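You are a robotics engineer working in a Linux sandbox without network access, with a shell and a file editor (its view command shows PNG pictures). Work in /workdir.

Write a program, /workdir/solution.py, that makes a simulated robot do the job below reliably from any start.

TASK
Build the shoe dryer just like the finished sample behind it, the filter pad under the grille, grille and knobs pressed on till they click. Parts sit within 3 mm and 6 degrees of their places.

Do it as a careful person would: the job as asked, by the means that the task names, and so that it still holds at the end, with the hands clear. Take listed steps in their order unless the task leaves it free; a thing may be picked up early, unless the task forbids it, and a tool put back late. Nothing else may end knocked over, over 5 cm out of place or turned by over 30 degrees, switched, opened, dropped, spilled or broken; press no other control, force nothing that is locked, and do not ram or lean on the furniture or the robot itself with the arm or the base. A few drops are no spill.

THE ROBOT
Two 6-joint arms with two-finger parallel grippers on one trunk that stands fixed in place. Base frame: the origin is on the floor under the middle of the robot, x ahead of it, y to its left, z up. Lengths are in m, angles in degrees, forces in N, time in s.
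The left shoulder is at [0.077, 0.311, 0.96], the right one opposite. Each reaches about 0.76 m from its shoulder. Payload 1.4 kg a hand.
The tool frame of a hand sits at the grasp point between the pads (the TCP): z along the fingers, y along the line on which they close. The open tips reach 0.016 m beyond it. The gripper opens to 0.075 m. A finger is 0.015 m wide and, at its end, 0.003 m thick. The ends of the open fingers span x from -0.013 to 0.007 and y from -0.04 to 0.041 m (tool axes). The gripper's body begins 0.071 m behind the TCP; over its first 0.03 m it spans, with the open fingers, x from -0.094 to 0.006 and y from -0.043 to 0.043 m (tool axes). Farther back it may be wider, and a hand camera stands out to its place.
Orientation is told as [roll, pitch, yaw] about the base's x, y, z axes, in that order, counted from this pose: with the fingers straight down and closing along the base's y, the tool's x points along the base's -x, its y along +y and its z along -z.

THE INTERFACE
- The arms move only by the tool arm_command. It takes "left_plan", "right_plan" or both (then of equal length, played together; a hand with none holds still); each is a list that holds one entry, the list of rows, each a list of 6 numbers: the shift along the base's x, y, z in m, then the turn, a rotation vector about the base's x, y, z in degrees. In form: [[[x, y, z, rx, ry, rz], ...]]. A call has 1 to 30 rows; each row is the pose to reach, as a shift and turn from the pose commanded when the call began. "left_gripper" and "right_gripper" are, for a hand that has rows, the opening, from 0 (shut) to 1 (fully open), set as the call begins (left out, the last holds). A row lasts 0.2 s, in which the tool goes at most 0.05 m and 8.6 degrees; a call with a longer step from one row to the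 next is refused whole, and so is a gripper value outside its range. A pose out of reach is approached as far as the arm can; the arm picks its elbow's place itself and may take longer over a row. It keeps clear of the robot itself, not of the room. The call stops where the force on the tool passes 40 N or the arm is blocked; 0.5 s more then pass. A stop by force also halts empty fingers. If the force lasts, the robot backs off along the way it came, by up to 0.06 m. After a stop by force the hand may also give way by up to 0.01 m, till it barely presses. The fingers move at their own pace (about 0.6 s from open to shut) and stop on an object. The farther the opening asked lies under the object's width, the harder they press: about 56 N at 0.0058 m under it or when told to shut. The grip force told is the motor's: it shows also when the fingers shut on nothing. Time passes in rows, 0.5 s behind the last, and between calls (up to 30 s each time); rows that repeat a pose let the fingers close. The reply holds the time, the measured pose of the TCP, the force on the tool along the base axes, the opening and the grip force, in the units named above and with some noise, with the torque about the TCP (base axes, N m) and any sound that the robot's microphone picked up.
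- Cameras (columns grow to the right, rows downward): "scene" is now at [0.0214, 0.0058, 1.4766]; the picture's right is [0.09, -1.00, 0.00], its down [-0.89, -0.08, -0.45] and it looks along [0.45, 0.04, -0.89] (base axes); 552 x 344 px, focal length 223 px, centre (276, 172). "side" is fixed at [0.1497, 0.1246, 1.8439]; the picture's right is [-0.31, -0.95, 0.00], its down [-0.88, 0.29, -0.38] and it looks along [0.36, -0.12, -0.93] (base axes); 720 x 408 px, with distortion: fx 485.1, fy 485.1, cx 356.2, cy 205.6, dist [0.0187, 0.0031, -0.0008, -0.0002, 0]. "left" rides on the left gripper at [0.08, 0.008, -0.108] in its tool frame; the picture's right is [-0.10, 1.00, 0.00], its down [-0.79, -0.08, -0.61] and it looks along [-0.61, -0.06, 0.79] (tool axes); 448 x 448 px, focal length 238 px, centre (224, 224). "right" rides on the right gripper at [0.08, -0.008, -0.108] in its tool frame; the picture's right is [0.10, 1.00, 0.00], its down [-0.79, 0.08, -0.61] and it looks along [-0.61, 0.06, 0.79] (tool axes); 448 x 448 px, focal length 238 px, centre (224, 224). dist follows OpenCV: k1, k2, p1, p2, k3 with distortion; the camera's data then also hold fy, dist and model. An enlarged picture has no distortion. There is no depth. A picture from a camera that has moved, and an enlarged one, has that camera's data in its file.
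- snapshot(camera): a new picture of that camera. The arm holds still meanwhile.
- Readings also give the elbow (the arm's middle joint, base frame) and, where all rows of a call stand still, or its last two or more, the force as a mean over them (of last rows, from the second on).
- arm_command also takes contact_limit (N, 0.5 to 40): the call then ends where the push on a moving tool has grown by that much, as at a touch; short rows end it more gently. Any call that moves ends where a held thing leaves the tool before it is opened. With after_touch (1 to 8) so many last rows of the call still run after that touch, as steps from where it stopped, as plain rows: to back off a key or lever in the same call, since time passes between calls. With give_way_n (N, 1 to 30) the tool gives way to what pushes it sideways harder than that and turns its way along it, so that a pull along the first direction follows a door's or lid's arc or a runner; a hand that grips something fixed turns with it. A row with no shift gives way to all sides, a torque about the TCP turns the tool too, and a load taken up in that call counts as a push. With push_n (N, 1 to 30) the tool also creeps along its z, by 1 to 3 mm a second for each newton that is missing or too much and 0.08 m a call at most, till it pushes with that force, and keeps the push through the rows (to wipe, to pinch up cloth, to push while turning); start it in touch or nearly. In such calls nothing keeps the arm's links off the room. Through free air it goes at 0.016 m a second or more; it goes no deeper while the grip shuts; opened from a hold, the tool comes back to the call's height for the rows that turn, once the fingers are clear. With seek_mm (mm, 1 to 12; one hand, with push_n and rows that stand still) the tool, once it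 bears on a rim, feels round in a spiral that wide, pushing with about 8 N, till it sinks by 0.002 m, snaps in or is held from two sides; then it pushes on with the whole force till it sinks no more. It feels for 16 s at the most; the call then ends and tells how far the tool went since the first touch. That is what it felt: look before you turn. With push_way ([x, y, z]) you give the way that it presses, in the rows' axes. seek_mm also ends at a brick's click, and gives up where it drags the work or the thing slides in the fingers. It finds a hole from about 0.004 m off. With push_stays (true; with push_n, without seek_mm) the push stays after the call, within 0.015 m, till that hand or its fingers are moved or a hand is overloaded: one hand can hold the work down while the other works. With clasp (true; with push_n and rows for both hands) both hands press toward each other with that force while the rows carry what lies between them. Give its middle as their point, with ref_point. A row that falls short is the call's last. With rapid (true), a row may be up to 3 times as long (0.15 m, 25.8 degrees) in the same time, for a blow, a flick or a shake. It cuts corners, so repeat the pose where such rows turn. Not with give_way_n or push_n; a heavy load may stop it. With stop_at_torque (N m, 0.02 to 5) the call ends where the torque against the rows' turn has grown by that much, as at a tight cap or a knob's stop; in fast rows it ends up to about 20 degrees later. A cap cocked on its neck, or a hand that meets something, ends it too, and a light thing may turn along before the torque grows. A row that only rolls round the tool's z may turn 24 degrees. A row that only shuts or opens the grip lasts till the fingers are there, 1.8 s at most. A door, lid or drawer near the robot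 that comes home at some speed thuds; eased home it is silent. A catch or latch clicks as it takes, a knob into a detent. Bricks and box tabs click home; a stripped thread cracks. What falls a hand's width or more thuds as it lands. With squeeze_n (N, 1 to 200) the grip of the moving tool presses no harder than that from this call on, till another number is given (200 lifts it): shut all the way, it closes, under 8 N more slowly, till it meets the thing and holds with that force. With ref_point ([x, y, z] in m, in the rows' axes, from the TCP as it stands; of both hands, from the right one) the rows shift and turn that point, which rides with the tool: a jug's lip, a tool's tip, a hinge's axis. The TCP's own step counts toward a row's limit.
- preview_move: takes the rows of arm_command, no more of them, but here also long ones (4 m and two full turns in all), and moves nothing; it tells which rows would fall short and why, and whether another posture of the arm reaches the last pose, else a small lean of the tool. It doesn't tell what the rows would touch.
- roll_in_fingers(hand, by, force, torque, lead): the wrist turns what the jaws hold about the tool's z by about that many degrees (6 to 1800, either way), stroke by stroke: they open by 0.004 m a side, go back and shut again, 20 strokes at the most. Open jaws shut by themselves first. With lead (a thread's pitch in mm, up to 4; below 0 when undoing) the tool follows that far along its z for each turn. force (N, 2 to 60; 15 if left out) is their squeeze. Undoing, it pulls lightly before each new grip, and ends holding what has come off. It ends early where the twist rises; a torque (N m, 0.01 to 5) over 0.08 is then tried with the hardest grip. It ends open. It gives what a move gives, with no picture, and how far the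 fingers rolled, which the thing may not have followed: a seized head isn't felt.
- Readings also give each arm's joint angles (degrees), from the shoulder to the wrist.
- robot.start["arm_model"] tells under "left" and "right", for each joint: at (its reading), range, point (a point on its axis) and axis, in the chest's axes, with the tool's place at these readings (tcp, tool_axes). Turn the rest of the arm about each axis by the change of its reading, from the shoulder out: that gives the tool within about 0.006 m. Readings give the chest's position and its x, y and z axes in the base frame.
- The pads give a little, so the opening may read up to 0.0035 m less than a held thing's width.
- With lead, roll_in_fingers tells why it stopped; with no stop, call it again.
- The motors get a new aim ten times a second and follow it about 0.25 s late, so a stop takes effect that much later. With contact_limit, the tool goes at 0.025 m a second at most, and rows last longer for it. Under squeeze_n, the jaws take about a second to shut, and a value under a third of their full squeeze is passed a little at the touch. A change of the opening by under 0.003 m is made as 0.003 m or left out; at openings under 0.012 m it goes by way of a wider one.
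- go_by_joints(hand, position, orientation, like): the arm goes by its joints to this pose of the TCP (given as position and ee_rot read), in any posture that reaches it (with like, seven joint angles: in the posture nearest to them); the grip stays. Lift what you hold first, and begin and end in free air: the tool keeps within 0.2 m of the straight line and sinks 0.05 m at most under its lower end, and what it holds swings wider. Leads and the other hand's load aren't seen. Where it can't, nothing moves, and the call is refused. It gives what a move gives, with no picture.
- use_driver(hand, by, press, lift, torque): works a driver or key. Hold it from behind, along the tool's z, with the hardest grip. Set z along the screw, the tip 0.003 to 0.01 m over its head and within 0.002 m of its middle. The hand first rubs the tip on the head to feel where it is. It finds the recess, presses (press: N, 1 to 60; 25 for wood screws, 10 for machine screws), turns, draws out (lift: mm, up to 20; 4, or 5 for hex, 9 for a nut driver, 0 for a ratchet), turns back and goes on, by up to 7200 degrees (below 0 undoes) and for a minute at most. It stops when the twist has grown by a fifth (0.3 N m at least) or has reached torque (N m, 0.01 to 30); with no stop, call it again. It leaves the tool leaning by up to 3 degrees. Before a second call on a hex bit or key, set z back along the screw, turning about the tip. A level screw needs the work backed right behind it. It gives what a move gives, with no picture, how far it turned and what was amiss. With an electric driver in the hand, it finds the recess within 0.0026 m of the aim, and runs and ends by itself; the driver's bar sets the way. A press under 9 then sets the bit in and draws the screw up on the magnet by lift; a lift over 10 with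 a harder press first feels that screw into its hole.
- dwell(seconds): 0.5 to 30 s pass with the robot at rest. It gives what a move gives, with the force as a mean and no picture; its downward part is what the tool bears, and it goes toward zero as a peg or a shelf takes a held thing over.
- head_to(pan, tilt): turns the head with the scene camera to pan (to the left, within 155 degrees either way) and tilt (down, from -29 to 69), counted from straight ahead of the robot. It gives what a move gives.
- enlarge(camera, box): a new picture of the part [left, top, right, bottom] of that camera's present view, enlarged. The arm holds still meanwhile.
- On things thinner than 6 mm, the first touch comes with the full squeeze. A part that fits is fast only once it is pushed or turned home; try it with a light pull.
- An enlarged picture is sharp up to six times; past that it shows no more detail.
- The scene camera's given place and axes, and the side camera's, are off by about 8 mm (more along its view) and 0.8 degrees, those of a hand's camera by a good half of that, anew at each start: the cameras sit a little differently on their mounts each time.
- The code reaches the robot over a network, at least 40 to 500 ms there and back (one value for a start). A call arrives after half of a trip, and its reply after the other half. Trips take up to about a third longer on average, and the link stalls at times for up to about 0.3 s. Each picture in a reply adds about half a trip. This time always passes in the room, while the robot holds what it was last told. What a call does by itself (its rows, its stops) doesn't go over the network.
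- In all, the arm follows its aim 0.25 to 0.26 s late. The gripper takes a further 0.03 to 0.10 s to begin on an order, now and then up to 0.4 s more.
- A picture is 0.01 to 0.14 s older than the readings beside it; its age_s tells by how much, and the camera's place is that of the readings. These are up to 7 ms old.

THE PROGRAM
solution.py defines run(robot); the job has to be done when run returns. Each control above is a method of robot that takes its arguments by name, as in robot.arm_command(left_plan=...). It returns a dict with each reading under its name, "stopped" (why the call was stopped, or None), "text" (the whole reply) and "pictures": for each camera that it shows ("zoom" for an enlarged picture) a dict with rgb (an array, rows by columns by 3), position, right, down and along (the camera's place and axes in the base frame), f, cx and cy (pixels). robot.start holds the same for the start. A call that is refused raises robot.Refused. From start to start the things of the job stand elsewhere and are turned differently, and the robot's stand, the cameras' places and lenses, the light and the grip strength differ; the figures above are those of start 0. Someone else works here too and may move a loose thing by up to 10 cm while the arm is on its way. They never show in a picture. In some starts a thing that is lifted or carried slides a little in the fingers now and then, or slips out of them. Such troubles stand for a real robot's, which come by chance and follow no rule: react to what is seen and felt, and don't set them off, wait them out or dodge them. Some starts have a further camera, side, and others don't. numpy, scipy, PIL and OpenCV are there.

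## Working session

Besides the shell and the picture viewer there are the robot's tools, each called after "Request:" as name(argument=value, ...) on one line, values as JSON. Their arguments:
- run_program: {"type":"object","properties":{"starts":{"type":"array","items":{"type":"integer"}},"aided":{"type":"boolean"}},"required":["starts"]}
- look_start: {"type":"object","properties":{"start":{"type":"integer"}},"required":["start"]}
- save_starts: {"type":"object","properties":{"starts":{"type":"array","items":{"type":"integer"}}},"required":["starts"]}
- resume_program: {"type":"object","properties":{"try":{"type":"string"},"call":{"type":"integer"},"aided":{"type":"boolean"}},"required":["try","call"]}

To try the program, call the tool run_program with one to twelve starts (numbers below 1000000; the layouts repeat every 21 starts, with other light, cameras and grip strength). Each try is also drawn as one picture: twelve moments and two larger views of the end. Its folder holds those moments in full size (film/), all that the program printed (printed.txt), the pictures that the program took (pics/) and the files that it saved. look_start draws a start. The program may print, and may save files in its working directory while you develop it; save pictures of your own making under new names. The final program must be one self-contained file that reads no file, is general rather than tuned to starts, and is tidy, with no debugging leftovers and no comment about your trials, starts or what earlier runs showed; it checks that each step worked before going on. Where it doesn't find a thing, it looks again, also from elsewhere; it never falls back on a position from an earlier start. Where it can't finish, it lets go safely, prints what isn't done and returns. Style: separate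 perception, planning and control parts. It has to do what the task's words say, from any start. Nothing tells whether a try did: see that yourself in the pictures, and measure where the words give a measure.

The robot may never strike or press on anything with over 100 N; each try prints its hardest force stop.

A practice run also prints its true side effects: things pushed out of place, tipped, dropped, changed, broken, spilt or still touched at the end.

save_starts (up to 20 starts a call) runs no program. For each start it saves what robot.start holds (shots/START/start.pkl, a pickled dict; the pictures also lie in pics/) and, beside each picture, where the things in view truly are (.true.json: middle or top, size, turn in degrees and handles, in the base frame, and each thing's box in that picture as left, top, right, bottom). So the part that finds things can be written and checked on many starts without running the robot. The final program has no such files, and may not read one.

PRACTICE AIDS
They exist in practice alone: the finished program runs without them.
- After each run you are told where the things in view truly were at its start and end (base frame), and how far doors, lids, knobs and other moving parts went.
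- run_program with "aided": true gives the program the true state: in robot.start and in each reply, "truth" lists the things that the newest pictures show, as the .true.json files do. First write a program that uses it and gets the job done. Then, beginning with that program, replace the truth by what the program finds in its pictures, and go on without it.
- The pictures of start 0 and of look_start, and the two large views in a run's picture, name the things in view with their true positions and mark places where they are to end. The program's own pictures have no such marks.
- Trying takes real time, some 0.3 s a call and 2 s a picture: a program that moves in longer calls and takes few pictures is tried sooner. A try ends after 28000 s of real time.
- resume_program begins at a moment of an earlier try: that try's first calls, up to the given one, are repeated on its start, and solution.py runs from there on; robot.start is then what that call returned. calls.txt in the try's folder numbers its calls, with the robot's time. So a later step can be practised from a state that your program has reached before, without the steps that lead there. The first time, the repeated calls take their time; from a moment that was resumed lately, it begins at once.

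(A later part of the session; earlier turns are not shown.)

```bash
cd /workdir && cat src/g_planning.py
```

```text
# ======================================================================================================
# Planning
# ======================================================================================================

PICK_GAP, RELEASE_GAP = 0.010, 0.004   # between each open finger and the part
LIFT = 0.03                            # height over the rim or the table from which a part is lowered
TIGHT, ROOMY = 0.005, 0.016            # clearances that are just enough, and comfortable
MOVE_COST = 1.0
MOST_MOVES, MOST_FAILURES = 70, 10   # in all, and for each kind of part


class Obstacles:
    """Boxes round (shape, pose, trust) triples. A well known thing may be approached closer by its trust."""

    def __init__(self, things):
        self.boxes = [(T @ shift(*(solid.min(0) + solid.max(0)) / 2), np.ptp(solid, axis=0) / 2, trust)
                      for shape, T, trust in things for solid in shape.solids]

    @classmethod
    def of(cls, scene, without=(), more=(), seated=()):
        loose = scene.loose
        parts = [(part.kind.shape, part.T, 0 if part in loose else 0.003) for part in scene.parts if part not in without]
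        rough = [(shape, T, -0.01) for shape, T in [*scene.sample, (TRUNK, np.eye(4)), *more]]
        parts += [(shape, T, 0.003) for shape, T in seated]
        return cls([(TABLE, scene.base, 0.004), (BASE, scene.base, 0.004), *parts, *rough])

    def gaps(self, spheres, far=0.06):
        """Clearance from each box (columns) of each set of spheres (rows), up to `far`."""
        middles = spheres[..., :3].mean(1)
        extents = (norm(spheres[..., :3] - middles[:, None]) + spheres[..., 3]).max(1)
        gaps = np.full((len(spheres), len(self.boxes)), far)
        for k, (T, half, trust) in enumerate(self.boxes):
            into = inv(T)
            near = np.flatnonzero(norm(np.maximum(abs(apply(into, middles)) - half, 0)) < extents + far)
            beyond = abs(apply(into, spheres[near, :, :3].reshape(-1, 3))) - half
            distance = norm(np.maximum(beyond, 0)) + np.minimum(beyond.max(1), 0)
            gaps[near, k] = np.minimum((distance.reshape(spheres[near].shape[:2]) - spheres[near, :, 3]).min(1) + trust, far)
        return gaps


def opening_for(width, gap):
    return np.minimum(width + 2 * gap, FULL_OPENING)


def approach_of(tool):
    """The direction in which the tool comes to a part: halfway between downward and along the fingers."""
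    return unit(tool[..., :3, 2] - UP)


def backed_off(kind, T, tool):
    """The tool, withdrawn from a part at T until the fingers are well clear of it."""
    way = -approach_of(tool)
    corners = apply(T, kind.shape.corners) - (tool @ shift(z=PINCH))[..., None, :3, 3]
    length = (corners * way[..., None, :]).sum(-1).max(-1) + 0.03
    out = tool.copy()
    out[..., :3, 3] += way * length[..., None]
    return out


def grasp_costs(kind, places, models, obstacles, grasps, seating=False, useful=True):
    """How awkward it is for each arm to take or leave a part with each grasp: an array (place, arm, grasp)."""
    grasps, widths, own = grasps
    costs = np.full((len(places), len(models), len(grasps)), np.inf)
    hands = hand_spheres(opening_for(widths, RELEASE_GAP if seating else PICK_GAP))
    palms = Obstacles([(kind.shape, np.eye(4), 0.003)]).gaps(carried(grasps, hand_spheres(widths + 0.03)), ROOMY)

    # First what depends on the part's stance alone: the fingers point downward and stay above its foot.
    stances, stance = np.unique(places[:, 2, :3].round(4), axis=0, return_inverse=True)
    spheres, ups = carried(grasps, hands), np.einsum("si,gij->sgj", stances, grasps[:, :3, :3])
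    feet = (stances @ kind.shape.points.T).min(1, keepdims=True)
    above = np.array([(spheres[..., :3] @ up - spheres[..., 3]).min(1) for up in stances]) > feet - 0.012
    handy = above & (ups[..., 2] < -np.cos(76 * DEG)) & (abs(ups[..., 1]) < 0.6) & (palms.min(1) > TIGHT) & useful
    p, g = np.nonzero(handy[stance.ravel()])
    tools = (shift(z=kind.drop * seating) @ places)[p] @ grasps[g]
    keep = np.max([model.slack(model.joints(tools)) for model in models], axis=0) > DEG
    p, g, tools = p[keep], g[keep], tools[keep]

    gaps = obstacles.gaps(carried(tools, hands[g]), ROOMY)
    keep = gaps.min(1) > TIGHT
    p, g, tools, gaps = p[keep], g[keep], tools[keep], gaps[keep]
    lift = LIFT + (kind.entry - kind.drop) * seating
    press = 0.05 if kind.clicks and seating else 0.005
    keys = np.stack([tools, shift(z=lift) @ tools, backed_off(kind, places[p], tools), shift(z=-press) @ tools])
    slack = np.array([model.slack(model.joints(keys)).min(0) for model in models])
    for T in (keys[1], keys[2], (keys[0] + keys[2]) / 2):
        gaps = np.minimum(gaps, obstacles.gaps(carried(T, hands[g]), ROOMY))
    gaps = np.c_[gaps, palms[g]]
    crowding = ((1 - gaps / ROOMY) ** 2).sum(1) * 1.5
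    tilt = np.arccos(-keys[0, :, 2, 2].clip(-1, 1))
    cost = crowding + (0.5 if seating else 0.2) * (tilt / (55 * DEG)) ** 3 + own[g] / 2
    sights = np.linspace(apply(keys[2], LENS[None]), (keys[0] @ shift(z=PINCH))[:, None, :3, 3], 10, axis=1)[:, :8, 0]
    cost += 1 - obstacles.gaps(np.dstack([sights, np.zeros(sights.shape[:2])]), 0.01).min(1).clip(0) / 0.01
    if seating and kind.clicks:
        cost += (tilt / (46 * DEG)) ** 6
    for k, model in enumerate(models):
        fits = np.flatnonzero((slack[k] > DEG) & (gaps.min(1) > TIGHT))
        fits = fits[obstacles.gaps(model.link_spheres(model.joints(keys[0, fits])), ROOMY).min(1) > 2 * TIGHT]
        cramp = sum(np.maximum(1 - slack[k, fits] / (wanted * DEG), 0) ** 2 for wanted in (20, 10))
        costs[p[fits], k, g[fits]] = cost[fits] + cramp
    return costs


def table_spots(scene):
    """Places on the table among those of the loose parts, since nothing else is known of the table's extent."""
    feet = apply(inv(scene.base), np.array([middle_of(part.kind.shape, part.T) for part in scene.parts]))
    hull = ConvexHull(np.vstack([feet[:, :2], rect(0.5, 0.3, 0)[:, :2]])).equations
    grid = np.mgrid[-0.6:0.6:0.02, -0.3:0.3:0.02].reshape(2, -1).T
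    behind = (grid[:, 1] > -0.02) & (abs(grid[:, 0]) < 0.2 + grid[:, 1])
    grid = grid[((grid @ hull[:, :2].T + hull[:, 2]).max(1) < 0.005) & ~behind]
    return apply(scene.base, np.c_[grid, np.full(len(grid), -BASE_HEIGHT * MM)])


def stages(scene, part, stances, avoid, most, turns):
    """Poses at free spots of the table where a part can be left for the time being."""
    spots = scene.spots if avoid is None else scene.spots[norm((scene.spots - avoid)[:, :2]) > 0.17]
    heights = np.array([shift(z=z) for z in (0.02, 0.07, 0.12)])
    room = Obstacles.of(scene, [part]).gaps(carried(heights, np.c_[spots, np.zeros(len(spots))]).swapaxes(0, 1), 0.12)
    room = room[:, 1:].min(1) - norm(part.kind.shape.high - part.kind.shape.middle) * 0.7
    chosen = []
    while len(chosen) < most and room.max(initial=0) > 0.025:
        chosen.append(spots[room.argmax()])
        room[norm(spots - chosen[-1]) < 0.07] = 0
    poses = [shift(*spot) @ turn @ stance for spot in chosen for turn in rot(2, turns * DEG) for stance in stances]
    return np.reshape(poses, (-1, 4, 4))


def halts_for(scene, part, avoid):
    """Stages for a part on its way. One that has fallen may need some at which it is only half set up."""
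    kind = part.kind
    if kind.is_upright(part.T):
        return stages(scene, part, kind.rests[:1], avoid, 16, np.arange(0, 360 / kind.turns, 15))
    now = kind.uprightness(part.T)
    rests = [rest for rest in kind.rests if kind.uprightness(rest) > now + 0.3 or rest is kind.rests[0]]
    return stages(scene, part, [*rests, kind.rest_like(part.T)], avoid, 6, np.arange(0, 360, 24))


@dataclass
class Move:
    """One arm takes a part and leaves it at `place`, which is in its seat or, without one, on the table."""
    cost: float
    part: Part = None
    arm: int = 0
    grasp: np.ndarray = None
    width: float = 0.0
    place: np.ndarray = None
    seat: Seat = None
    skewed: bool = False


def reluctance(scene, kind, tools):
    """Extra cost of tool poses like those of moves that have failed."""
    cost = np.zeros(tools.shape[:-2])
    for failed in (T for other, *ends in scene.failures if other is kind for T in ends):
        as_slanted = tools[..., 2, :3] @ failed[2, :3] > np.cos(4 * DEG)
        alike = np.einsum("...ij,ij", tools[..., :3, :3], failed[:3, :3]) > 1 + 2 * np.cos(18 * DEG)
        cost += 0.15 * as_slanted + 0.5 * alike * (norm(tools[..., :3, 3] - failed[:3, 3]) < 0.015)
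    return cost


def first_move(scene, models, part, seat, ignoring=(), avoid=None, skewed=False):
    """The first move of the cheapest series that takes a part to a seat or, without one, to a free spot."""
    kind, obstacles = part.kind, Obstacles.of(scene, [part, *ignoring])
    grasps = kind.skewed_grasps if skewed else kind.grasps
    start = grasp_costs(kind, part.T[None], models, obstacles, grasps)[0] + MOVE_COST
    start += reluctance(scene, kind, part.T @ grasps[0])
    places, to_go = np.empty((0, 4, 4)), np.empty((0,) + start.shape)
    if seat:
        places = scene.base @ seat.place @ kind.twins
        to_go = grasp_costs(kind, places, models, obstacles, grasps, seating=True)
        to_go += reluctance(scene, kind, places[:, None] @ grasps[0])[:, None]
    if not np.isfinite(start).any() or (seat and not np.isfinite(to_go).any()):
        return Move(np.inf)
    seated = len(places)
    if not seat or (start + to_go).min() > start.min() + to_go.min() + MOVE_COST:
        halts, useful = halts_for(scene, part, avoid), np.isfinite(np.r_[start[None], to_go]).any((0, 1))
        if not kind.is_upright(part.T):
            useful = np.arange(len(useful)) % 2 == 0
        onward = halting = grasp_costs(kind, halts, models, obstacles, grasps, useful=useful)
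        if seat:
            onward = np.full_like(halting, np.inf)
            for _ in range(3):
                held = np.concatenate([to_go, onward]).min(0)
                onward = halting + MOVE_COST + (halting + held).min((1, 2), keepdims=True)
        places, to_go = np.concatenate([places, halts]), np.concatenate([to_go, onward])
    total = start + to_go
    if not np.isfinite(total).any():
        return Move(np.inf)
    p, arm, g = np.unravel_index(total.argmin(), total.shape)
    return Move(total.min(), part, arm, grasps[0][g], grasps[1][g], places[p], seat if p < seated else None, skewed)


def clearing_move(scene, models, part, seat=None, depth=2):
    """A move that takes something out of the way of a part's move."""
    for spot in [part.T[:3, 3]] + ([(scene.base @ seat.place)[:3, 3]] if seat else []):
        near = sorted((other for other in scene.loose if other is not part and norm(other.T[:3, 3] - spot) < 0.22),
                      key=lambda other: norm(other.T[:3, 3] - spot))
        if not (near and first_move(scene, models, part, seat, ignoring=near).part):
            continue
        for other in near:
            if first_move(scene, models, part, seat, ignoring=[o for o in near if o is not other]).part:
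                near = [o for o in near if o is not other]
        for other in near:
            move = first_move(scene, models, other, None, avoid=spot)
            if not move.part and depth > 1:
                move = clearing_move(scene, models, other, depth=depth - 1)
            if move.part:
                return move
    return Move(np.inf)


def rescue_move(scene, models, move):
    """A move that fetches a part which the given move would wall in."""
    now = Obstacles.of(scene, scene.loose)
    then = Obstacles.of(scene, scene.loose, seated=[(move.part.kind.shape, move.place)])
    for part in scene.loose:
        if part is not move.part and norm(part.T[:3, 3] - move.place[:3, 3]) < 0.3:
            before, after = (grasp_costs(part.kind, part.T[None], models, obstacles, part.kind.grasps).min()
                             for obstacles in (now, then))
            if after > before + 0.6:
                rescue = first_move(scene, models, part, None)
                rescue = rescue if rescue.part else clearing_move(scene, models, part)
                if rescue.part:
                    return rescue
    return Move(np.inf)


def next_move(scene, models):
    """The next move: seats are filled in their order, as far as the parts are known and can be got at."""
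    for seat in scene.seats:
        parts = [part for part in scene.loose if part.kind is seat.kind and seat.ready]
        parts = parts if scene.failed(seat.kind) < MOST_FAILURES else []
        moves = (first_move(scene, models, part, seat) for part in parts)
        move = min(moves, key=lambda move: move.cost, default=Move(np.inf))
        for part in parts:
            move = move if move.part else clearing_move(scene, models, part, seat)
            if not move.part and not first_move(scene, models, part, None).part:
                move = first_move(scene, models, part, None, skewed=True)
        if move.seat:
            rescue = rescue_move(scene, models, move)
            return rescue if rescue.part else move
        if move.part:
            return move
    return None


def parked(model, outward=75, lean=-5):
    """Joint angles of an arm that is folded up and swung aside."""
    return np.array([np.clip(model.ahead / DEG + model.side * outward, -140, 140), lean, -5 - lean, 80, 0, 0]) * DEG


def hidden_by_arm(model, q, points, eye):
    things = model.things(q, FULL_OPENING)
    return np.any([hidden(apply(inv(T), points), (inv(T) @ eye)[:3, 3], shape) for shape, T in things], axis=0)


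def out_of_sight(model, points, eye, swings=(75, 95)):
    """The parked pose in which an arm hides the fewest of the points from the eye."""
    poses = [parked(model, outward, lean) for lean in (-5, 15, 30) for outward in swings]
    return min(poses, key=lambda q: hidden_by_arm(model, q, points, eye).sum())


def viewpoints(model, target, obstacles, most):
    """Joint angles, as varied as can be, from which the hand's camera sees a point from a safe distance."""
    x, y = target[:2] - shoulder_of(model.side)[:2, 3]
    for distances in ((0.24, 0.3), (0.38, 0.46)):
        cameras = [shift(*target) @ rot(2, np.arctan2(y, x) + around * DEG) @ rot(1, np.pi - slant * DEG) @ shift(z=-distance)
                   @ rot(2, (90 + roll) * DEG) @ rot(0, -12 * DEG)
                   for around in range(-60, 61, 20) for slant in (25, 40, 55) for distance in distances for roll in (-35, 0, 35)]
        q = model.joints_at(np.array(cameras))
        q = q[model.slack(q) > 12 * DEG]
        spheres = np.concatenate([carried(model.tool(q), hand_spheres(FULL_OPENING)), model.link_spheres(q)], -2)
        q = q[obstacles.gaps(spheres).min(1) > 0.05]
        if len(q) >= most:
            break
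    chosen = [q[norm(q - q.mean(0)).argmin()]] if len(q) else []
    while 0 < len(chosen) < min(most, len(q)):
        chosen.append(q[norm(q[:, None] - chosen).min(1).argmax()])
    return chosen


def levelled(kind, T, level):
    """The nearest pose to T in which a part rests on a level top."""
    T = moved(T, np.r_[0, 0, 0, turn_between(T[:3, :3] @ kind.rest_like(T)[2, :3], UP)])
    return shift(z=level - kind.shape.lowest(T)) @ T


def squared(hold, grasp, skewed):
    """A part's pose in the tool's frame once the closing fingers have centred it and turned it square to them."""
    if skewed:
        return hold
    pinch = hold @ grasp @ shift(z=PINCH)
    centred = moved(pinch, np.r_[0, -pinch[1, 3], 0, turn_between(pinch[:3, 1], (0, 1, 0))])
    return centred @ inv(pinch) @ hold


def placing_costs(scene, model, kind, hold, width, places, seating=False):
    """How awkward each place is for a part that is held in this way."""
    grasp = (inv(hold)[None], np.array([width]), np.zeros(1))
    return grasp_costs(kind, places, [model], Obstacles.of(scene), grasp, seating).ravel()


def resting_place(scene, model, kind, hold, width, tool):
    """The easiest place on the table to leave a held part: at rest if possible, else just above it in any way."""
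    tilts = TOOL_DOWN @ rot(1, np.arange(-40, 61, 20) * DEG) @ hold
    for stances in (kind.rests, kind.stances(tilts[:, 2, :3], 0)):
        for lift in (0, 0.006, 0.012):
            places = shift(z=lift) @ stages(scene, Part(kind, tool @ hold), stances, None, 16, np.arange(0, 360, 15))
            costs = placing_costs(scene, model, kind, hold, width, places)
            costs += norm(places[:, :3, 3] - tool[:3, 3]) + 2 * np.array([not kind.is_upright(T) for T in places])
            if np.isfinite(costs).any():
                return places[costs.argmin()]
    return None


def lookouts(things, models, point, eye, obstacles):
    """(arm's number, joint angles) for looking at a point, best first: unhindered, and across the eye's view."""
    def merit(option):
        camera = models[option[0]].camera(option[1])[:3, 3]
        spots = point + 0.015 * directions(20)
        covered = [hidden(apply(inv(T), spots), apply(inv(T), camera[None])[0], shape) for shape, T in things]
        across_view = norm(np.cross(unit(camera - point), unit(eye - point)))
        return min(across_view, 0.6) - 2 * np.any(covered, axis=0).mean() - 2 * norm(camera - point)

    options = [(k, q) for k, model in enumerate(models) for q in viewpoints(model, point, obstacles[k], 8)]
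    return sorted(options, key=merit, reverse=True)


def laden(kind, hold, opening):
    """Spheres of a hand with a part in it."""
    skin = apply(hold, kind.shape.skin)
    return np.vstack([hand_spheres(opening), np.c_[skin, np.zeros(len(skin))]])


def way_length(model, a, b):
    tools = model.tool(np.linspace(a, b, 5))
    return norm(np.diff(tools[..., :3, 3], axis=0)).sum(0) + 0.1 * abs(a - b).max(-1)


def route(model, start, goal, body, obstacles, margins=(0.03, 0.018, 0.009, 0.002)):
    """Joint angles to pass through from start to goal. `body` is spheres in the tool's frame."""
    ends = np.array([start, goal])
    raised = [shift(z=up) @ model.tool(ends) @ shift(z=-back) for up in (0, 0.04, 0.09, 0.16) for back in (0, 0.05, 0.11)]
    folded = [[q[0], lean * DEG, elbow * DEG, 50 * DEG, q[4] * keep, q[5] * keep]
              for q in ends for lean, elbow in ((0, 0), (25, -35)) for keep in (0, 1)]
    vias = np.vstack([model.joints(np.concatenate(raised[1:])), folded])
    nodes = np.vstack([ends, vias[model.slack(vias) > 0]])

    def clearance(q):
        spheres = np.concatenate([carried(model.tool(q), body), model.link_spheres(q)], -2)
        return obstacles.gaps(spheres).min(1)

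    at_ends, tips = clearance(ends), model.tool(ends)[:, :3, 3]
    if at_ends[1] < -0.002:
        return None
    lengths = way_length(model, *np.broadcast_arrays(nodes[:, None], nodes[None]))
    for margin in margins:
        weights, checked = lengths + 0.02, set()
        while True:
            _, before = dijkstra(weights, indices=0, return_predecessors=True)
            if before[1] < 0:
                break
            path = [1]
            while path[0] != 0:
                path.insert(0, before[path[0]])
            for a, b in set(zip(path, path[1:])) - checked:
                q = np.linspace(nodes[a], nodes[b], int(lengths[a, b] / 0.008) + 2)
                away = norm(model.tool(q)[:, None, :3, 3] - tips)
                if (clearance(q) < np.minimum(margin, (at_ends - 0.001 + 8 * margin * away).min(1))).any():
                    weights[a, b] = np.inf
                    break
                checked.add((a, b))
            else:
                return nodes[path]
    return None
```

```bash
cd /workdir && cat src/d_finding.py
```

```text
# ======================================================================================================
# Perception: finding things
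# ======================================================================================================


def middle_of(shape, T):
    return T[:3, :3] @ shape.middle + T[:3, 3]


def edge_layers(view):
    """Eight maps of how clear an edge of each direction is, smeared so that a near miss still counts."""
    dx, dy = cv2.Sobel(view.image, -1, 1, 0) / 8, cv2.Sobel(view.image, -1, 0, 1) / 8
    xx, xy, yy = (dx * dx).sum(2), (dx * dy).sum(2), (dy * dy).sum(2)
    size = np.sqrt(xx + yy) * 14 / np.sqrt(norm(view.image) + 60)
    clear, angle = size / (size + 10), 0.5 * np.arctan2(2 * xy, xx - yy)
    layers = [grown(clear * np.cos(angle - k * np.pi / 8) ** 8, 1) for k in range(8)]
    return [np.where(view.shown, cv2.GaussianBlur(layer, (0, 0), 0.9), 0.25) for layer in layers]


def scan(kind, poses, view, reach, others=(), level=True, best=3):
    """Slides each pose by up to `reach` across the view and returns the likeliest results.

    With `level` the poses keep their height, else their distance from the camera.
    """
    shape, eye = kind.shape, view.T[:3, 3]
    middles = np.array([middle_of(shape, T) for T in poses])
    middle = middles.mean(0)
    distance, pixel = norm(middle - eye), np.clip(shape.radius / 32, 0.7 * MM, 2 * MM)
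    radius = shape.radius * distance / max(distance - shape.radius, distance / 2) + 6 * pixel
    radius += norm(np.cross(middles - middle, unit(middle - eye))).max()
    window = view.facing(middle, radius + reach, int(2 * (radius + reach) / pixel))
    span = int(reach / pixel) + 1
    colour = np.where(window.shown, likeness(window, kind.colour), 0.4)
    layers = np.pad(np.array(edge_layers(window) + [colour], np.float32), ((0, 0), (span, span), (span, span)), "edge")
    slid = np.lib.stride_tricks.sliding_window_view(layers, (2 * span + 1,) * 2, axis=(1, 2))

    def mean(layer, pixels):
        x, y = np.clip(pixels.round().astype(int), 0, window.size - 1).T
        return slid[layer, y, x].mean(0) if len(x) else 0

    results = []
    for T, here in zip(poses, middles):
        seen = edge_points(shape, T, window, others, gap=4, most=150)
        if len(seen.points) < 8:
            continue
        rim, outward = seen.pixels[seen.outline], seen.normals[seen.outline]
        direction = np.round(np.arctan2(seen.normals[:, 1], seen.normals[:, 0]) * 8 / np.pi).astype(int) % 8
        score = mean(direction, seen.pixels) + 0.5 * mean(8, rim - 3 * outward) - 0.35 * mean(8, rim + 3 * outward)
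        y, x = np.unravel_index(score.argmax(), score.shape)
        pixels = window.pixels(here[None]) + [x - span, y - span]
        there = window.on_level(pixels, here[2]) if level else eye + unit(window.rays(pixels)) * norm(here - eye)
        results.append((score.max(), shift(*there[0] - here) @ T))
    return [T for _, T in sorted(results, key=lambda result: -result[0])[:best]]


def bare_pixels(shape, T, view, others):
    """Masks of a shape's silhouette, and of what the other things leave visible of it."""
    own = silhouette(view, [(shape, T)])
    nearer = [(s, X) for s, X in others if hidden(apply(inv(X) @ T, shape.skin), (inv(X) @ view.T)[:3, 3], s).any()]
    bare = own & view.shown & ~grown(silhouette(view, [thing for thing in nearer if thing[0] is not BASE]), 1)
    for _, X in (thing for thing in nearer if thing[0] is BASE):
        above = apply(inv(X) @ T, shape.points)
        if abs(above[:, :2].mean(0) / BASE.high[:2]).max() < 1:
            above[:, 2] = np.maximum(above[:, 2], -0.003)
            bare &= cv2.fillConvexPoly(np.zeros_like(own), cv2.convexHull(view.pixels(above, X).astype(np.int32)), 1)
        else:
            bare &= ~silhouette(view, [(BASE, X)])
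    return own, bare


def window_on(shape, T, view):
    return view.facing(middle_of(shape, T), 1.25 * shape.radius + 5 * MM, 128)


def visible_share(shape, T, view, others):
    own, bare = bare_pixels(shape, T, window_on(shape, T, view), others)
    return bare.sum() / max(own.sum(), 1)


def colour_agreement(kind, T, view, others=()):
    """From 0 to 1: the part's colour should fill its silhouette and end at its outline."""
    window = window_on(kind.shape, T, view)
    own, bare = bare_pixels(kind.shape, T, window, others)
    inside = (grown(own, -2) & bare) > 0
    around = (grown(own, 6) & ~grown(own, 2) & window.shown & ~grown(silhouette(window, others), 1)) > 0
    colour = likeness(window, kind.colour)
    if inside.sum() <= 0.12 * own.sum():
        return 0.0
    return float(colour[inside].mean() * (1 - (colour[around].mean() if around.any() else 0)))


@dataclass
class Finding:
    kind: Kind
    T: np.ndarray
    score: float = 0.0
    fit: Fit = None


def own_axes(T, sigma):
    """Covariance in the frame T of errors whose standard deviations are given along the outer frame's axes."""
    turn = np.kron(np.eye(2), T[:3, :3])
    return turn.T @ np.diag(sigma ** 2) @ turn


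def reaches_for(view, T, slack):
    """How far to look for edges, round by round, when they may be off by the length `slack`."""
    pixels = slack * view.f / norm(T[:3, 3] - view.T[:3, 3])
    return [r for r in (20, 14, 9, 6) if r < pixels] + [4, 3, 2, 1.5]


def locate(kind, poses, view, reach, sigma, others=(), level=True, best=3):
    """The pose that the view bears out best, starting from rough poses; sigma is along the world's axes."""
    found = Finding(kind, poses[0])
    starts = scan(kind, poses, view, reach, others, level, best)
    if kind is SHOE and level and len(poses) > 1:
        starts += [T @ SHOE_REVERSED for T in starts[:1]]
    for T in [*starts, poses[0]]:
        reaches = reaches_for(view, T, max(4 * MM, kind.shape.radius / 12))
        fit = fit_shape(kind.shape, T, own_axes(T, sigma), [view], others, kind.colour, reaches=reaches)
        score = (fit.quality + colour_agreement(kind, fit.T, view, others)) / 2
        if score > found.score:
            found = Finding(kind, fit.T, score, fit)
    return found


def resting_poses(kind, rest, pixel, level, view):
    """A part lying in one way on a level top, seen at a pixel, in all its directions."""
    height = level + middle_of(kind.shape, rest)[2]
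    x, y, _ = view.on_level([pixel], height)[0]
    same = np.sum((rest @ kind.twins @ inv(rest))[:, 2, 2] > 0.99)
    return shift(x, y, level) @ rot(2, np.arange(0, 360 / same - 1, 15) * DEG) @ rest


def seeds(view, colour, free, scale, most):
    """The middles of the patches of a colour within the mask `free`, which the caller may shrink meanwhile.

    Patches that stand alone come before those that belong to a wide area of the colour.
    """
    taken, alone = np.zeros_like(free), 1 - 0.6 * cv2.blur(likeness(view, colour), (9 * scale,) * 2)
    for _ in range(most):
        density = cv2.blur(likeness(view, colour) * (free & ~taken), (scale, scale))
        _, peak, _, pixel = cv2.minMaxLoc(cv2.blur(density, (scale, scale)) * alone)
        if peak < 0.22:
            return
        cv2.circle(taken, pixel, int(1.3 * scale), 1, -1)
        yield pixel


def level_mask(view, T, w, d, z, x=0, y=0):
    """Mask of a level rectangle, given in mm in the frame T."""
    corners = apply(T, rect(w, d, z, x, y) * MM)
    outline = np.concatenate([np.linspace(a, b, 20) for a, b in zip(corners, np.roll(corners, 1, axis=0))])
    outline = outline[apply(inv(view.T), outline)[:, 2] > 0.03]
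    mask = np.zeros_like(view.shown)
    if len(outline):
        cv2.fillConvexPoly(mask, cv2.convexHull(view.pixels(outline).astype(np.int32)), 1)
    return mask & view.shown


def pixel_scale(view, length, level):
    return max(int(length * view.f / norm(view.on_level([view.size / 2], level)[0] - view.T[:3, 3])), 2)


LIKELY = 0.55   # the score from which a finding is taken for real
ON_A_TOP = spread([6, 6, 1], [0.5, 0.5, 10])
USUAL_HEIGHT = 0.78   # of the base's top on a work bench; the search starts there


def find_base(view, others):
    """The empty base: a white box with six dark openings, with its front toward the robot."""
    best = Finding(DRYER_BASE, None)
    free = level_mask(view, np.eye(4), 2000, 2000, USUAL_HEIGHT / MM) & ~silhouette(view, others)
    for pixel in seeds(view, "white", free, pixel_scale(view, 0.07, USUAL_HEIGHT), 40):
        for level in USUAL_HEIGHT + np.array([0, -0.07, 0.07]):
            x, y, _ = view.on_level([pixel], level)[0]
            if np.hypot(x, y) < 0.95 and best.score < 0.7:
                poses = shift(x, y, level) @ rot(2, np.arctan2(y, x) + np.arange(-138, -40, 8) * DEG)
                finding = locate(DRYER_BASE, poses, view, 0.1, spread(40, [1.5, 1.5, 6]), others, best=2)
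                best = max(best, finding, key=lambda f: f.score)
    return best


def find_sample(view, base, others):
    """The sample's base: a white box like the empty one, on a plinth behind it."""
    best = Finding(SAMPLE_BASE, None)
    free = level_mask(view, base, 900, 450, 50, y=350) & ~silhouette(view, [*others, (BASE, base)])
    for pixel in seeds(view, "white", free, pixel_scale(view, 0.04, base[2, 3]), 12):
        for level in base[2, 3] + np.arange(0.02, 0.11, 0.02) if best.score < 0.68 else ():
            poses = pose(base[:3, :3], view.on_level([pixel], level)[0]) @ rot(2, np.array([0, -5, 5]) * DEG)
            finding = locate(SAMPLE_BASE, poses, view, 0.12, spread(20, [0.3, 0.3, 4]), others, best=1)
            best = max(best, finding, key=lambda f: f.score)
    return best


def read_sample(view, sample, others):
    """The seats that the sample shows filled, in the order to fill them: low and front before high and back."""

    def seat(kind, spot, height, under=None, turn=0):
        return Seat(kind, shift(*np.r_[spot, height] * MM) @ rot(2, turn * DEG), under)

    def likelihood(seats):
        return sum(locate(s.kind, [sample @ s.place], view, 2 * MM, spread(1.5, 0.5), [*others, (BASE, sample)]
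                          + [(t.kind.shape, sample @ t.place) for t in seats if t is not s], best=1).score for s in seats)

    def columns(spot):
        for duct in DUCTS:
            below, height = seat(duct, spot, -SOCKET_DEPTH), duct.shape.high[2] / MM - SOCKET_DEPTH - SPIGOT
            for nozzle, turn in ((MITTEN, 0), (SHOE, 0), (SHOE, 180)):
                yield [below, seat(nozzle, spot, height, below, turn)]

    pad = seat(PAD, WELL, -SOCKET_DEPTH)
    knobs = max(([seat(kind, pin, 1) for kind, pin in zip(order, PINS)]
                 for order in itertools.permutations((HEAT_KNOB, TIMER_KNOB))), key=likelihood)
    uprights = [max(columns(spot), key=likelihood) for spot in DUCT_SOCKETS]
    seats = [pad, seat(GRILLE, WELL, 0, pad), *knobs, seat(CEDAR, SLOT, -SOCKET_DEPTH)]
    for duct in (SHORT_DUCT, LONG_DUCT):
        seats += [column[k] for k in (0, 1) for column in uprights if column[0].kind is duct]
    return seats


def part_at(kind, pixel, view, base, others, any_way):
    """The part that explains a pixel best: standing on the table or, with `any_way`, also fallen or on the base."""
    table, best = base[2, 3] - BASE_HEIGHT * MM, Finding(kind, None)
    levels = (table, base[2, 3]) if any_way and silhouette(view, [(BASE, base)])[pixel[::-1]] else (table,)
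    for rest, level in itertools.product(kind.rests if any_way else kind.rests[:1], levels):
        poses = resting_poses(kind, rest, pixel, level, view)
        finding = locate(kind, poses, view, kind.shape.radius * 0.8 + 5 * MM, ON_A_TOP, others)
        over_base = is_over(base, middle_of(kind.shape, finding.T))
        finding.score -= 0.08 * (rest is not kind.rests[0]) + 0.1 * over_base + (over_base == (level == table))
        if finding.score > best.score and grown(silhouette(view, [(kind.shape, finding.T)]), 3)[pixel[::-1]]:
            best = finding
        if best.score > 0.85:
            break
    return best


def find_parts(view, wanted, free, base, known, any_way):
    """Finds parts of the wanted kinds where the mask `free` allows. `known` holds (shape, pose) pairs."""
    found, free, scale = [], free.copy(), pixel_scale(view, 0.014, base[2, 3] - BASE_HEIGHT * MM)
    for colour in COLOURS:
        kinds, options, chosen = [kind for kind in wanted if kind.colour == colour], [], []
        for pixel in seeds(view, colour, free, scale, 3 * len(kinds) + 10 if kinds else 0):
            others = known + [(f.kind.shape, f.T) for f in found + chosen]
            findings = {kind: part_at(kind, pixel, view, base, others, any_way) for kind in set(kinds)}
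            best = max(findings.values(), key=lambda f: f.score)
            if best.score > LIKELY:
                free &= ~grown(silhouette(view, [(best.kind.shape, best.T)]), 2)
                options.append([findings[kind] for kind in kinds])
                pairs = linear_sum_assignment([[min(LIKELY - f.score, 0) for f in row] for row in options])
                chosen = [options[i][j] for i, j in zip(*pairs) if options[i][j].score > LIKELY]
            if sum(f.score > 0.78 for f in chosen) == len(kinds):
                break
        found += chosen
    return found


def changes(before, view):
    """Mask of where a view differs from an earlier one that was taken in the same direction."""
    onto = np.c_[np.eye(2), view.centre - before.centre]
    image = cv2.warpAffine(before.image, onto, view.size, dst=view.image.copy(), borderMode=cv2.BORDER_TRANSPARENT)
    return (norm(view.image - image) > 35).astype(np.uint8)


def largest_patch(view, colour, free):
    """The middle of the largest patch of a colour within the mask `free`; None if there are only specks."""
    mask = grown(grown((likeness(view, colour) > 0.4).astype(np.uint8) & free, -1), 3)
    _, _, stats, middles = cv2.connectedComponentsWithStats(mask)
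    areas = stats[1:, cv2.CC_STAT_AREA]
    return middles[1 + areas.argmax()] if areas.max(initial=0) > 150 else None


def right_way_up(kind, T, views, others):
    """T, or T turned over if the light and dark spots on the part's faces speak for that."""
    def brightness(view, spots, T):
        return np.log(lookup(view.image, view.pixels(spots * MM, T)[None]).sum(-1) + 15).mean()

    def evidence(view, T):
        return sum(brightness(view, light, T) - brightness(view, dark, T) + head_start
                   for side, light, dark, head_start in kind.faces
                   if side * unit((inv(T) @ view.T)[:3, 3] - kind.shape.middle)[2] > 0.3)

    findings = [(view, locate(kind, [T], view, 0.005, spread(2, 0.7), others, best=1)) for view in views]
    doubt = sum(f.score ** 2 * (evidence(view, f.T @ kind.flip) - evidence(view, f.T)) for view, f in findings)
    return T @ kind.flip if doubt > 0 else T


def identify(kind, point, above, near, base, others):
    """However a part lies near a point: what the view from above suggests is put to the test in the near view."""
    shape, table = kind.shape, base[2, 3] - BASE_HEIGHT * MM
    pixel, reach = above.pixels(point[None])[0], 0.8 * shape.radius + 5 * MM

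    def tested(T, sigma, levels, handicap):
        ray = middle_of(shape, T) - above.T[:3, 3]
        poses = [shift(*ray * (level - shape.lowest(T)) / ray[2]) @ T for level in levels]
        T = locate(kind, poses, near, 0.008, sigma, others, level=len(levels) == 1, best=1).T
        T = fit_shape(shape, T, own_axes(T, sigma), [near, above], others, kind.colour, reaches=(6, 4, 3)).T
        findings = [locate(kind, [T], view, 0.003, spread(1.5, 0.7), others, best=1) for view in (near, above)]
        low, high = sorted(finding.score for finding in findings)
        return Finding(kind, findings[0].T, 0.4 * low + 0.6 * high - handicap)

    found = []
    for level, rest in itertools.product((table, base[2, 3]), kind.rests):
        poses = resting_poses(kind, rest, pixel, level, above)
        if level == table or is_over(base, middle_of(shape, poses[0]), 0.02):
            T = locate(kind, poses, above, reach, ON_A_TOP, others).T
            found.append(tested(T, ON_A_TOP, [level], 0.03 * (rest is not kind.rests[0])))
    if max(finding.score for finding in found) < 0.82:
        poses = np.concatenate([resting_poses(kind, lean, pixel, table + 0.02, above) for lean in kind.leans])
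        for T in scan(kind, poses, above, reach, others, best=14):
            T = locate(kind, [T], above, 0.003, spread([12, 12, 20], 7), others, best=1).T
            found.append(tested(T, spread(5, 7), table + np.arange(0, 0.075, 0.007), 0.06))
    best = max(found, key=lambda finding: finding.score)
    return Finding(kind, right_way_up(kind, best.T, [near, above], others), best.score)


def best_fit(kind, guesses, covariance, views, others, slack):
    """The best of the fits from each guess, as seen in the first view."""
    best = Finding(kind, guesses[0])
    for T in guesses:
        fit = fit_shape(kind.shape, T, covariance, views, others, kind.colour, reaches=reaches_for(views[0], T, slack))
        score = 0.7 * fit.quality + 0.3 * colour_agreement(kind, fit.T, views[0], others)
        best = max(best, Finding(kind, fit.T, score, fit), key=lambda f: f.score)
    return best


def find_held(kind, tool, hold, views, others, turns=(0,)):
    """A part in the fingers. It may have slid between them, or turned upright by one of `turns` (degrees)."""
    def doubt(slide, swing):
        lever = adjoint(inv(hold) @ shift(z=PINCH))
        return lever @ np.diag(spread([slide, 1, slide], [0.8, swing, 0.8 + 5 * (len(turns) > 1)]) ** 2) @ lever.T

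    T = tool @ hold
    best = best_fit(kind, [T], doubt(2, 2), views, others, 0.003)
    if best.score < 0.75 or len(turns) > 1:
        pinch = tool @ shift(z=PINCH)
        swung = [moved(pinch, np.r_[0, 0, 0, 0, 0, turn * DEG]) @ rot(1, swing * DEG) @ inv(pinch) @ T
                 for turn in turns for swing in range(-28, 29, 7)]
        starts = scan(kind, swung, views[0], 0.014, others, level=False) or [T]
        if len(turns) == 1:
            starts = [shift(*-(inv(tool) @ X @ inv(T) @ pinch)[1, 3] * tool[:3, 1]) @ X for X in starts]
        wide = best_fit(kind, starts, doubt(5, 6) + np.diag(spread(0, 3 * (len(turns) > 1)) ** 2), views, others, 0.004)
        farther = norm(apply(wide.T, kind.shape.corners) - apply(best.T, kind.shape.corners)).mean()
        best = wide if wide.score > best.score + 0.06 + min(farther / 0.13, 0.12) else best
    return best if best.score > 0.45 else None


def find_standing(kind, T, views, others):
    """A part that should be seated at T, but may have stuck on the way or tilted."""
    best = best_fit(kind, [T], spread(1.2, 1.5), views, others, 0.003)
    if best.score < 0.75:
        tilts = [np.eye(4)] + [rot(axis, angle * DEG) for axis in (0, 1) for angle in (-20, -10, 10, 20)]
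        guesses = [shift(z=share * kind.entry) @ T @ tilt for share in (0.3, 0.65, 1) for tilt in tilts]
        starts = scan(kind, guesses, views[0], 0.008, others)
        wide = best_fit(kind, starts or [T], spread(3, 5), views, others, 0.004)
        best = wide if wide.score > best.score + 0.1 else best
    return best if best.score > 0.45 else None
```

```bash
cd /workdir && cat src/e_eyes.py
```

```text
# ======================================================================================================
# Perception: the cameras and what they tell about the scene
# ======================================================================================================


class Link:
    """The robot and its latest readings."""

    def __init__(self, robot):
        self.robot, self.reply = robot, robot.start

    def call(self, control, **arguments):
        self.reply = {**self.reply, **getattr(self.robot, control)(**arguments)}
        return self.reply

    def tool(self, hand):
        turn = Rotation.from_euler("xyz", self.reply[hand + "_ee_rot"], degrees=True).as_matrix()
        return pose(turn, self.reply[hand + "_position"]) @ TOOL_DOWN

    def joints(self, hand):
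        return solve(SIDES[hand], self.tool(hand))

    def opening(self, hand):
        return self.reply[hand + "_grip_width"]


class Camera:
    """Gives views that are balanced on the white base. `correct` turns a told camera pose into the believed one."""

    def __init__(self, link, name, told, correct, colours=COLOURS):
        picture = link.robot.start["pictures"][name]
        self.link, self.name, self.told, self.correct, self.colours = link, name, told, correct, colours
        self.f, self.centre = picture["f"], np.array([picture["cx"], picture["cy"]])
        self.size, self.gains = np.array(picture["rgb"].shape[1::-1]), np.ones(3, np.float32)

    def view(self, picture):
        rgb = np.clip(picture["rgb"] * self.gains, 0, 255).astype(np.uint8)
        centre = (picture["cx"] - 0.5, picture["cy"] - 0.5)
        return View(rgb, picture["f"], centre, self.correct(camera_pose(picture)), self.colours)

    def whole(self):
        return self.view(self.link.call("snapshot", camera=self.name)["pictures"][self.name])

    def part(self, corner, span):
        corner = np.clip(corner, 0, self.size - span)
        box = [float(v) for v in np.r_[corner, np.minimum(corner + span, self.size)]]
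        return self.view(self.link.call("enlarge", camera=self.name, box=box)["pictures"]["zoom"])

    def bounds(self, points):
        pixels = project(self.correct(self.told()), self.f, self.centre, points).clip(0, self.size)
        return (pixels.min(0) + pixels.max(0)) / 2, np.ptp(pixels, axis=0)

    def close(self, shape, T, margin):
        return self.around(apply(T, shape.skin), margin)

    def around(self, points, margin):
        """An enlarged view of the points and a margin round them."""
        middle, extent = self.bounds((points[:, None] + margin * np.vstack([np.eye(3), -np.eye(3)])).reshape(-1, 3))
        span = max((extent / self.size).max(), 1 / 6) * self.size
        return self.whole() if span[0] > 0.9 * self.size[0] else self.part(middle - span / 2, span)

    def mosaic(self, points, zoom=3):
        """Enlarged views that cover the points, joined into one."""
        middle, extent = self.bounds(points)
        span = self.size / zoom
        counts = np.clip(np.ceil(extent / span - 0.05), 1, zoom).astype(int)
        first = np.round(np.clip(middle - counts * span / 2, 0, self.size - counts * span) * zoom) / zoom
        rows = [[self.part(first + span * [i, j], span) for i in range(counts[0])] for j in range(counts[1])]
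        rgb = np.vstack([np.hstack([tile.rgb for tile in row]) for row in rows])
        return View(rgb, rows[0][0].f, rows[0][0].centre, rows[0][0].T)

    def balance(self, view, base, others):
        top = view.image[(level_mask(view, base, 240, 114, 0) & ~grown(silhouette(view, others), 3)) > 0]
        top = top[(top.max(1) < 247) & (top.min(1) > 110)]
        if len(top) > 500:
            white = np.median(top, axis=0) / self.gains
            self.gains = (white.mean() / white).astype(np.float32)


class Eyes:
    """Keeps the scene up to date. The head camera's first view of the base fixes the world's frame."""

    def __init__(self, link):
        self.link, self.scene, self.first_view = link, None, None
        self.head_pose, self.head_error = camera_pose(link.robot.start["pictures"]["scene"]), np.eye(4)
        self.head = Camera(link, "scene", lambda: self.head_pose, lambda told: told @ self.head_error)
        self.models, self.cameras = {}, {}
        for hand in SIDES:
            self.add_arm(hand)

    def add_arm(self, hand):
        link = self.link
        lens = inv(link.tool(hand)) @ camera_pose(link.robot.start["pictures"][hand])
        model = self.models[hand] = ArmModel(SIDES[hand], lens, link.reply["head pan, tilt"][0] * DEG)
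        self.cameras[hand] = Camera(link, hand, lambda: link.tool(hand) @ lens,
                                    lambda told: model.camera(solve(model.side, told @ inv(lens))), HAND_COLOURS)

    def arm_things(self, hand):
        model, q = self.models[hand], self.link.joints(hand)
        return model.things(q, self.link.opening(hand)) + [(CAMERA_ARM, model.tool(q))]

    def robot_things(self):
        return [(TRUNK, np.eye(4))] + [thing for hand in SIDES for thing in self.arm_things(hand)]

    def own_fingers(self, hand, view):
        return hand_things(view.T @ inv(self.models[hand].mount), self.link.opening(hand))

    def aim_head(self, pan, tilt):
        self.link.call("head_to", pan=float(pan), tilt=float(np.clip(tilt, -29, 69)))
        self.head_pose = self.head.whole().T @ inv(self.head_error)

    def discover(self):
        """Finds the base and reads the sample. Tells whether both were seen."""
        view = self.head.whole()
        view = View(cv2.resize(view.rgb, None, fx=2, fy=2, interpolation=cv2.INTER_CUBIC), 2 * view.f, 2 * view.centre + 0.5, view.T)
        rough = find_base(view, self.robot_things())
        if rough.score < LIKELY:
            return False
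        x, y, z = (rough.T @ shift(y=0.04))[:3, 3] - view.T[:3, 3]
        self.aim_head(np.arctan2(y, x) / DEG, np.arctan2(-z, np.hypot(x, y)) / DEG)
        others = self.robot_things()
        view = self.head.close(BASE, rough.T, 0.03)
        base = locate(DRYER_BASE, [rough.T], view, 0.03, spread(20, [1, 1, 3]), others)
        if base.score < LIKELY:
            return False
        self.head.balance(view, base.T, others)
        level = moved(base.T, np.r_[0, 0, 0, turn_between(base.T[:3, 2], UP)])
        self.head_error = inv(self.head_pose) @ level @ inv(base.T) @ view.T
        sample = find_sample(self.head.mosaic(apply(level, cuboid(0.5, 0.25, 0, 0.1, y=0.3))), level, others)
        if sample.score < 0.5:
            return False
        seats = read_sample(self.head.close(FINISHED, sample.T, 0.005), sample.T, others)
        things = [(PLINTH, sample.T), (BASE, sample.T)] + [(seat.kind.shape, sample.T @ seat.place) for seat in seats]
        self.scene = Scene(level, things, seats)
        for model in self.models.values():
            model.face(np.arctan2(level[1, 1], level[0, 1]))
        return True

    def survey(self):
        """Checks the base and all known parts with the head camera, and looks for the parts that are missing."""
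        scene, robot = self.scene, self.robot_things()
        view = self.head.mosaic(apply(scene.base, np.vstack([WORK_AREA, cuboid(0.8, 0.36, -0.05, 0.09)])))
        self.follow_base(view, robot)
        for part in list(scene.parts):
            others = robot + scene.things([part])
            if visible_share(part.kind.shape, part.T, view, others) < 0.4:
                continue
            if part in scene.loose:
                finding = locate(part.kind, [part.T], view, 0.005, ON_A_TOP, others, best=1)
                if finding.score > LIKELY:
                    part.T = finding.T if norm(difference(part.T, finding.T)[:3]) > 0.002 else part.T
                else:
                    scene.remove(part)
            elif colour_agreement(part.kind, part.T, view, others) < 0.1:
                scene.remove(part)
        self.find_seated(view, robot)
        changed = changes(self.first_view or view, view)
        self.search(view, robot, changed)
        self.search_changes(view, robot, changed)
        self.first_view = self.first_view or view

    def find_seated(self, view, robot):
        """Takes note of parts that turn out to be in their seats after a failed move."""
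        scene = self.scene
        for seat in (seat for seat in scene.seats if scene.failed(seat.kind) and not seat.kind.clicks):
            kind, goal = seat.kind, scene.base @ seat.place
            near = [part for part in scene.loose if part.kind is kind and norm(part.T[:3, 3] - goal[:3, 3]) < 0.012]
            others = robot + scene.things(near)
            if seat.ready and (near or kind in scene.missing()) and colour_agreement(kind, goal, view, others) > 0.4:
                finding = find_standing(kind, goal, [self.head.close(kind.shape, goal, 0.02)], others)
                if finding and finding.score > 0.65 and is_seated(kind, finding.T, goal):
                    seat.part = Part(kind, goal)
                    scene.parts = [part for part in scene.parts if part not in near] + [seat.part]

    def follow_base(self, view, robot):
        scene = self.scene
        others = robot + scene.things()[1:]
        base = locate(DRYER_BASE, [scene.base], view, 0.01, spread([5, 5, 0.1], [0.05, 0.05, 3]), others, best=1)
        if base.fit is None or base.fit.quality < 0.5:
            turned = scene.base @ rot(2, np.arange(-30, 31, 5) * DEG)
            wide = locate(DRYER_BASE, turned, view, 0.12, spread([9, 9, 0.1], [0.05, 0.05, 5]), robot)
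            base = wide if wide.score > max(base.score + 0.1, LIKELY) else Finding(DRYER_BASE, scene.base)
        if norm(apply(base.T, BASE.points) - apply(scene.base, BASE.points)).max() > 0.002:
            for seat in scene.seats:
                if seat.part:
                    seat.part.T = base.T @ inv(scene.base) @ seat.part.T
            scene.base = base.T

    def unexplained(self, view, robot, changed):
        """Mask of where the view shows the work area and nothing that is known to stand there."""
        scene = self.scene
        covered = silhouette(view, robot + scene.things()[1:] + scene.phantoms)
        covered |= silhouette(view, [(BASE, scene.base)]) & ~changed
        area = level_mask(view, scene.base, *np.ptp(WORK_AREA, axis=0)[:2] / MM + [60, 100], -BASE_HEIGHT, y=45)
        return area & ~grown(covered, 2)

    def search(self, view, robot, changed):
        scene, disturbed = self.scene, self.first_view is not None
        free = self.unexplained(view, robot, changed)
        for found in find_parts(view, scene.missing(), free, scene.base, robot + scene.things(), disturbed):
            scene.parts.append(Part(found.kind, found.T, doubtful=disturbed or found.score < 0.7))

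    def search_changes(self, view, robot, changed):
        """Suspects a missing part where its colour has turned up since the first survey."""
        scene = self.scene
        for kind in scene.missing():
            pixel = largest_patch(view, kind.colour, self.unexplained(view, robot, changed) & changed)
            if pixel is not None:
                x, y, _ = view.on_level([pixel], scene.level + 0.02)[0]
                scene.parts.append(Part(kind, shift(x, y, scene.level) @ kind.rests[0], doubtful=True))

    def surroundings(self, camera, point, kind):
        """An enlarged view of all that may belong to a part near a point."""
        return camera.around(point[None], 1.5 * kind.shape.radius + 0.02)

    def examine(self, hand, part, above):
        """Settles how a doubtful part lies, from the head's view `above` and the hand's present one."""
        scene, point = self.scene, middle_of(part.kind.shape, part.T)
        near = self.surroundings(self.cameras[hand], point, part.kind)
        finding = identify(part.kind, point, above, near, scene.base, scene.things([part]))
        if finding.score > LIKELY:
            part.T, part.doubtful = finding.T, False
        else:
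            scene.dismiss(part)

    def search_by_hand(self, hand):
        view = self.cameras[hand].whole()
        self.search(view, self.own_fingers(hand, view), np.zeros_like(view.shown))

    def calibrate(self, hand):
        """Learns about an arm's errors from one view of the base, if the base is seen well. Returns the view."""
        model, scene, camera = self.models[hand], self.scene, self.cameras[hand]
        view = camera.whole()
        others = self.own_fingers(hand, view) + scene.things()[1:]
        unsure = np.sqrt(np.diag(model.doubt(model.joints_at(view.T), scene.base)))
        guesses = scene.base @ rot(2, np.array([0, -0.7, 0.7, -1.5, 1.5, -2.5, 2.5]) * unsure[5])
        base = locate(DRYER_BASE, guesses, view, min(3 * norm(unsure[:3]), 0.08), 2 * unsure.reshape(2, 3).max(1).repeat(3), others, level=False)
        if base.fit and base.fit.quality > 0.7 and base.fit.count > 60:
            model.learn(model.joints_at(view.T), scene.base, inv(view.T) @ base.T, base.fit.information)
            camera.balance(view, base.T, others)
        return view

    def find_fingertips(self, hand, views):
        """Learns where the fingers are from views in which they stand before different backgrounds."""
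        model, tips = self.models[hand], fingertips(self.link.opening(hand))
        views = [View(view.rgb, view.f, view.centre, model.mount) for view in views]
        fit = fit_shape(tips, np.eye(4), spread(4, 0.3), views, reaches=(9, 6, 4, 3, 2, 1.5))
        if fit.quality > 0.4:
            model.learn_tcp((inv(model.mount) @ fit.T)[:3, 3])

    def part_on_table(self, hand, part, reach):
        """Where a part stands, as that arm has to take it; None if it isn't seen there."""
        kind = part.kind
        view = self.cameras[hand].close(kind.shape, part.T, reach + 0.008)
        others = self.own_fingers(hand, view) + self.scene.things([part])
        turns = (0, -12, 12) if reach > 0.01 else (0,)
        guesses = [moved(part.T, np.r_[0, 0, 0, 0, 0, turn * DEG]) for turn in turns]
        sigma = spread([2.5, 2.5, 1.2], [0.6, 0.6, 4]) if kind.is_upright(part.T) else spread([2.5, 2.5, 1.5], [2, 2, 4])
        finding = locate(kind, guesses[:1] if kind.turns > 2 else guesses, view, reach, sigma, others, best=1)
        return finding.T if finding.score > LIKELY else None

    def hold_of(self, hand, kind, hold, turns=(0,)):
        """A held part's pose in the tool's frame, given what it's believed to be; None if it isn't seen."""
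        model = self.models[hand]
        tool = model.tool(self.link.joints(hand))
        view = self.cameras[hand].close(kind.shape, tool @ hold, 0.018)
        tool = view.T @ inv(model.mount)
        finding = find_held(kind, tool, hold, [view], self.own_fingers(hand, view), turns)
        return inv(tool) @ finding.T if finding else None

    def at_seat(self, hand, seat, hold=None, part=None, learn=False):
        """Measures a part near its seat with the hand's and the head's camera.

        It is either held (`hold`) or stands free (`part`). Returns its pose, the pose that it is to have and its
        hold, or None if it isn't seen.
        """
        model, scene, camera = self.models[hand], self.scene, self.cameras[hand]
        kind, goal, held = seat.kind, scene.base @ seat.place, part is None
        whole = camera.whole()
        q = model.joints_at(whole.T)
        T = model.tool(q) @ hold if held else part.T
        near, above = camera.close(kind.shape, T, 0.016), self.head.close(kind.shape, T, 0.04)
        things = scene.things([part])[1:]

        others = self.own_fingers(hand, whole) + things + [(kind.shape, T)]
        base = fit_shape(BASE, scene.base, 2 * model.doubt(q, scene.base), [whole, near], others, reaches=(7, 5, 4, 3, 2, 1.5))
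        if base.quality > 0.5:
            if learn:
                model.learn(q, scene.base, inv(whole.T) @ base.T, base.information)
            near.T = scene.base @ inv(base.T) @ near.T
        tool = near.T @ inv(model.mount)
        T = tool @ hold if held else T
        arm = self.own_fingers(hand, near) + self.arm_things(hand)[3:-1]
        base = fit_shape(BASE, scene.base, spread(0.5, 0.05), [above], arm + things + [(kind.shape, T)], reaches=(3, 2, 1.5))
        if base.quality > 0.5:
            above.T = scene.base @ inv(base.T) @ above.T

        views, others = [near, above], arm + things + [(BASE, scene.base)]
        if seat.under and seat.under.kind in DUCTS:
            duct = seat.under.part
            rest = [thing for thing in others if thing[1] is not duct.T] + [(kind.shape, T)]
            fit = fit_shape(duct.kind.shape, scene.base @ seat.under.place, spread([0.5, 0.5, 0.3], 0.7), views, rest,
                            duct.kind.colour, reaches=reaches_for(near, T, 0.002))
            goal = fit.T @ inv(seat.under.place) @ seat.place if fit.quality > 0.4 else goal
        finding = find_held(kind, tool, hold, views, others) if held else find_standing(kind, T, views, others)
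        return (finding.T, most_like(finding.T, goal @ kind.twins), inv(tool) @ finding.T) if finding else None
```

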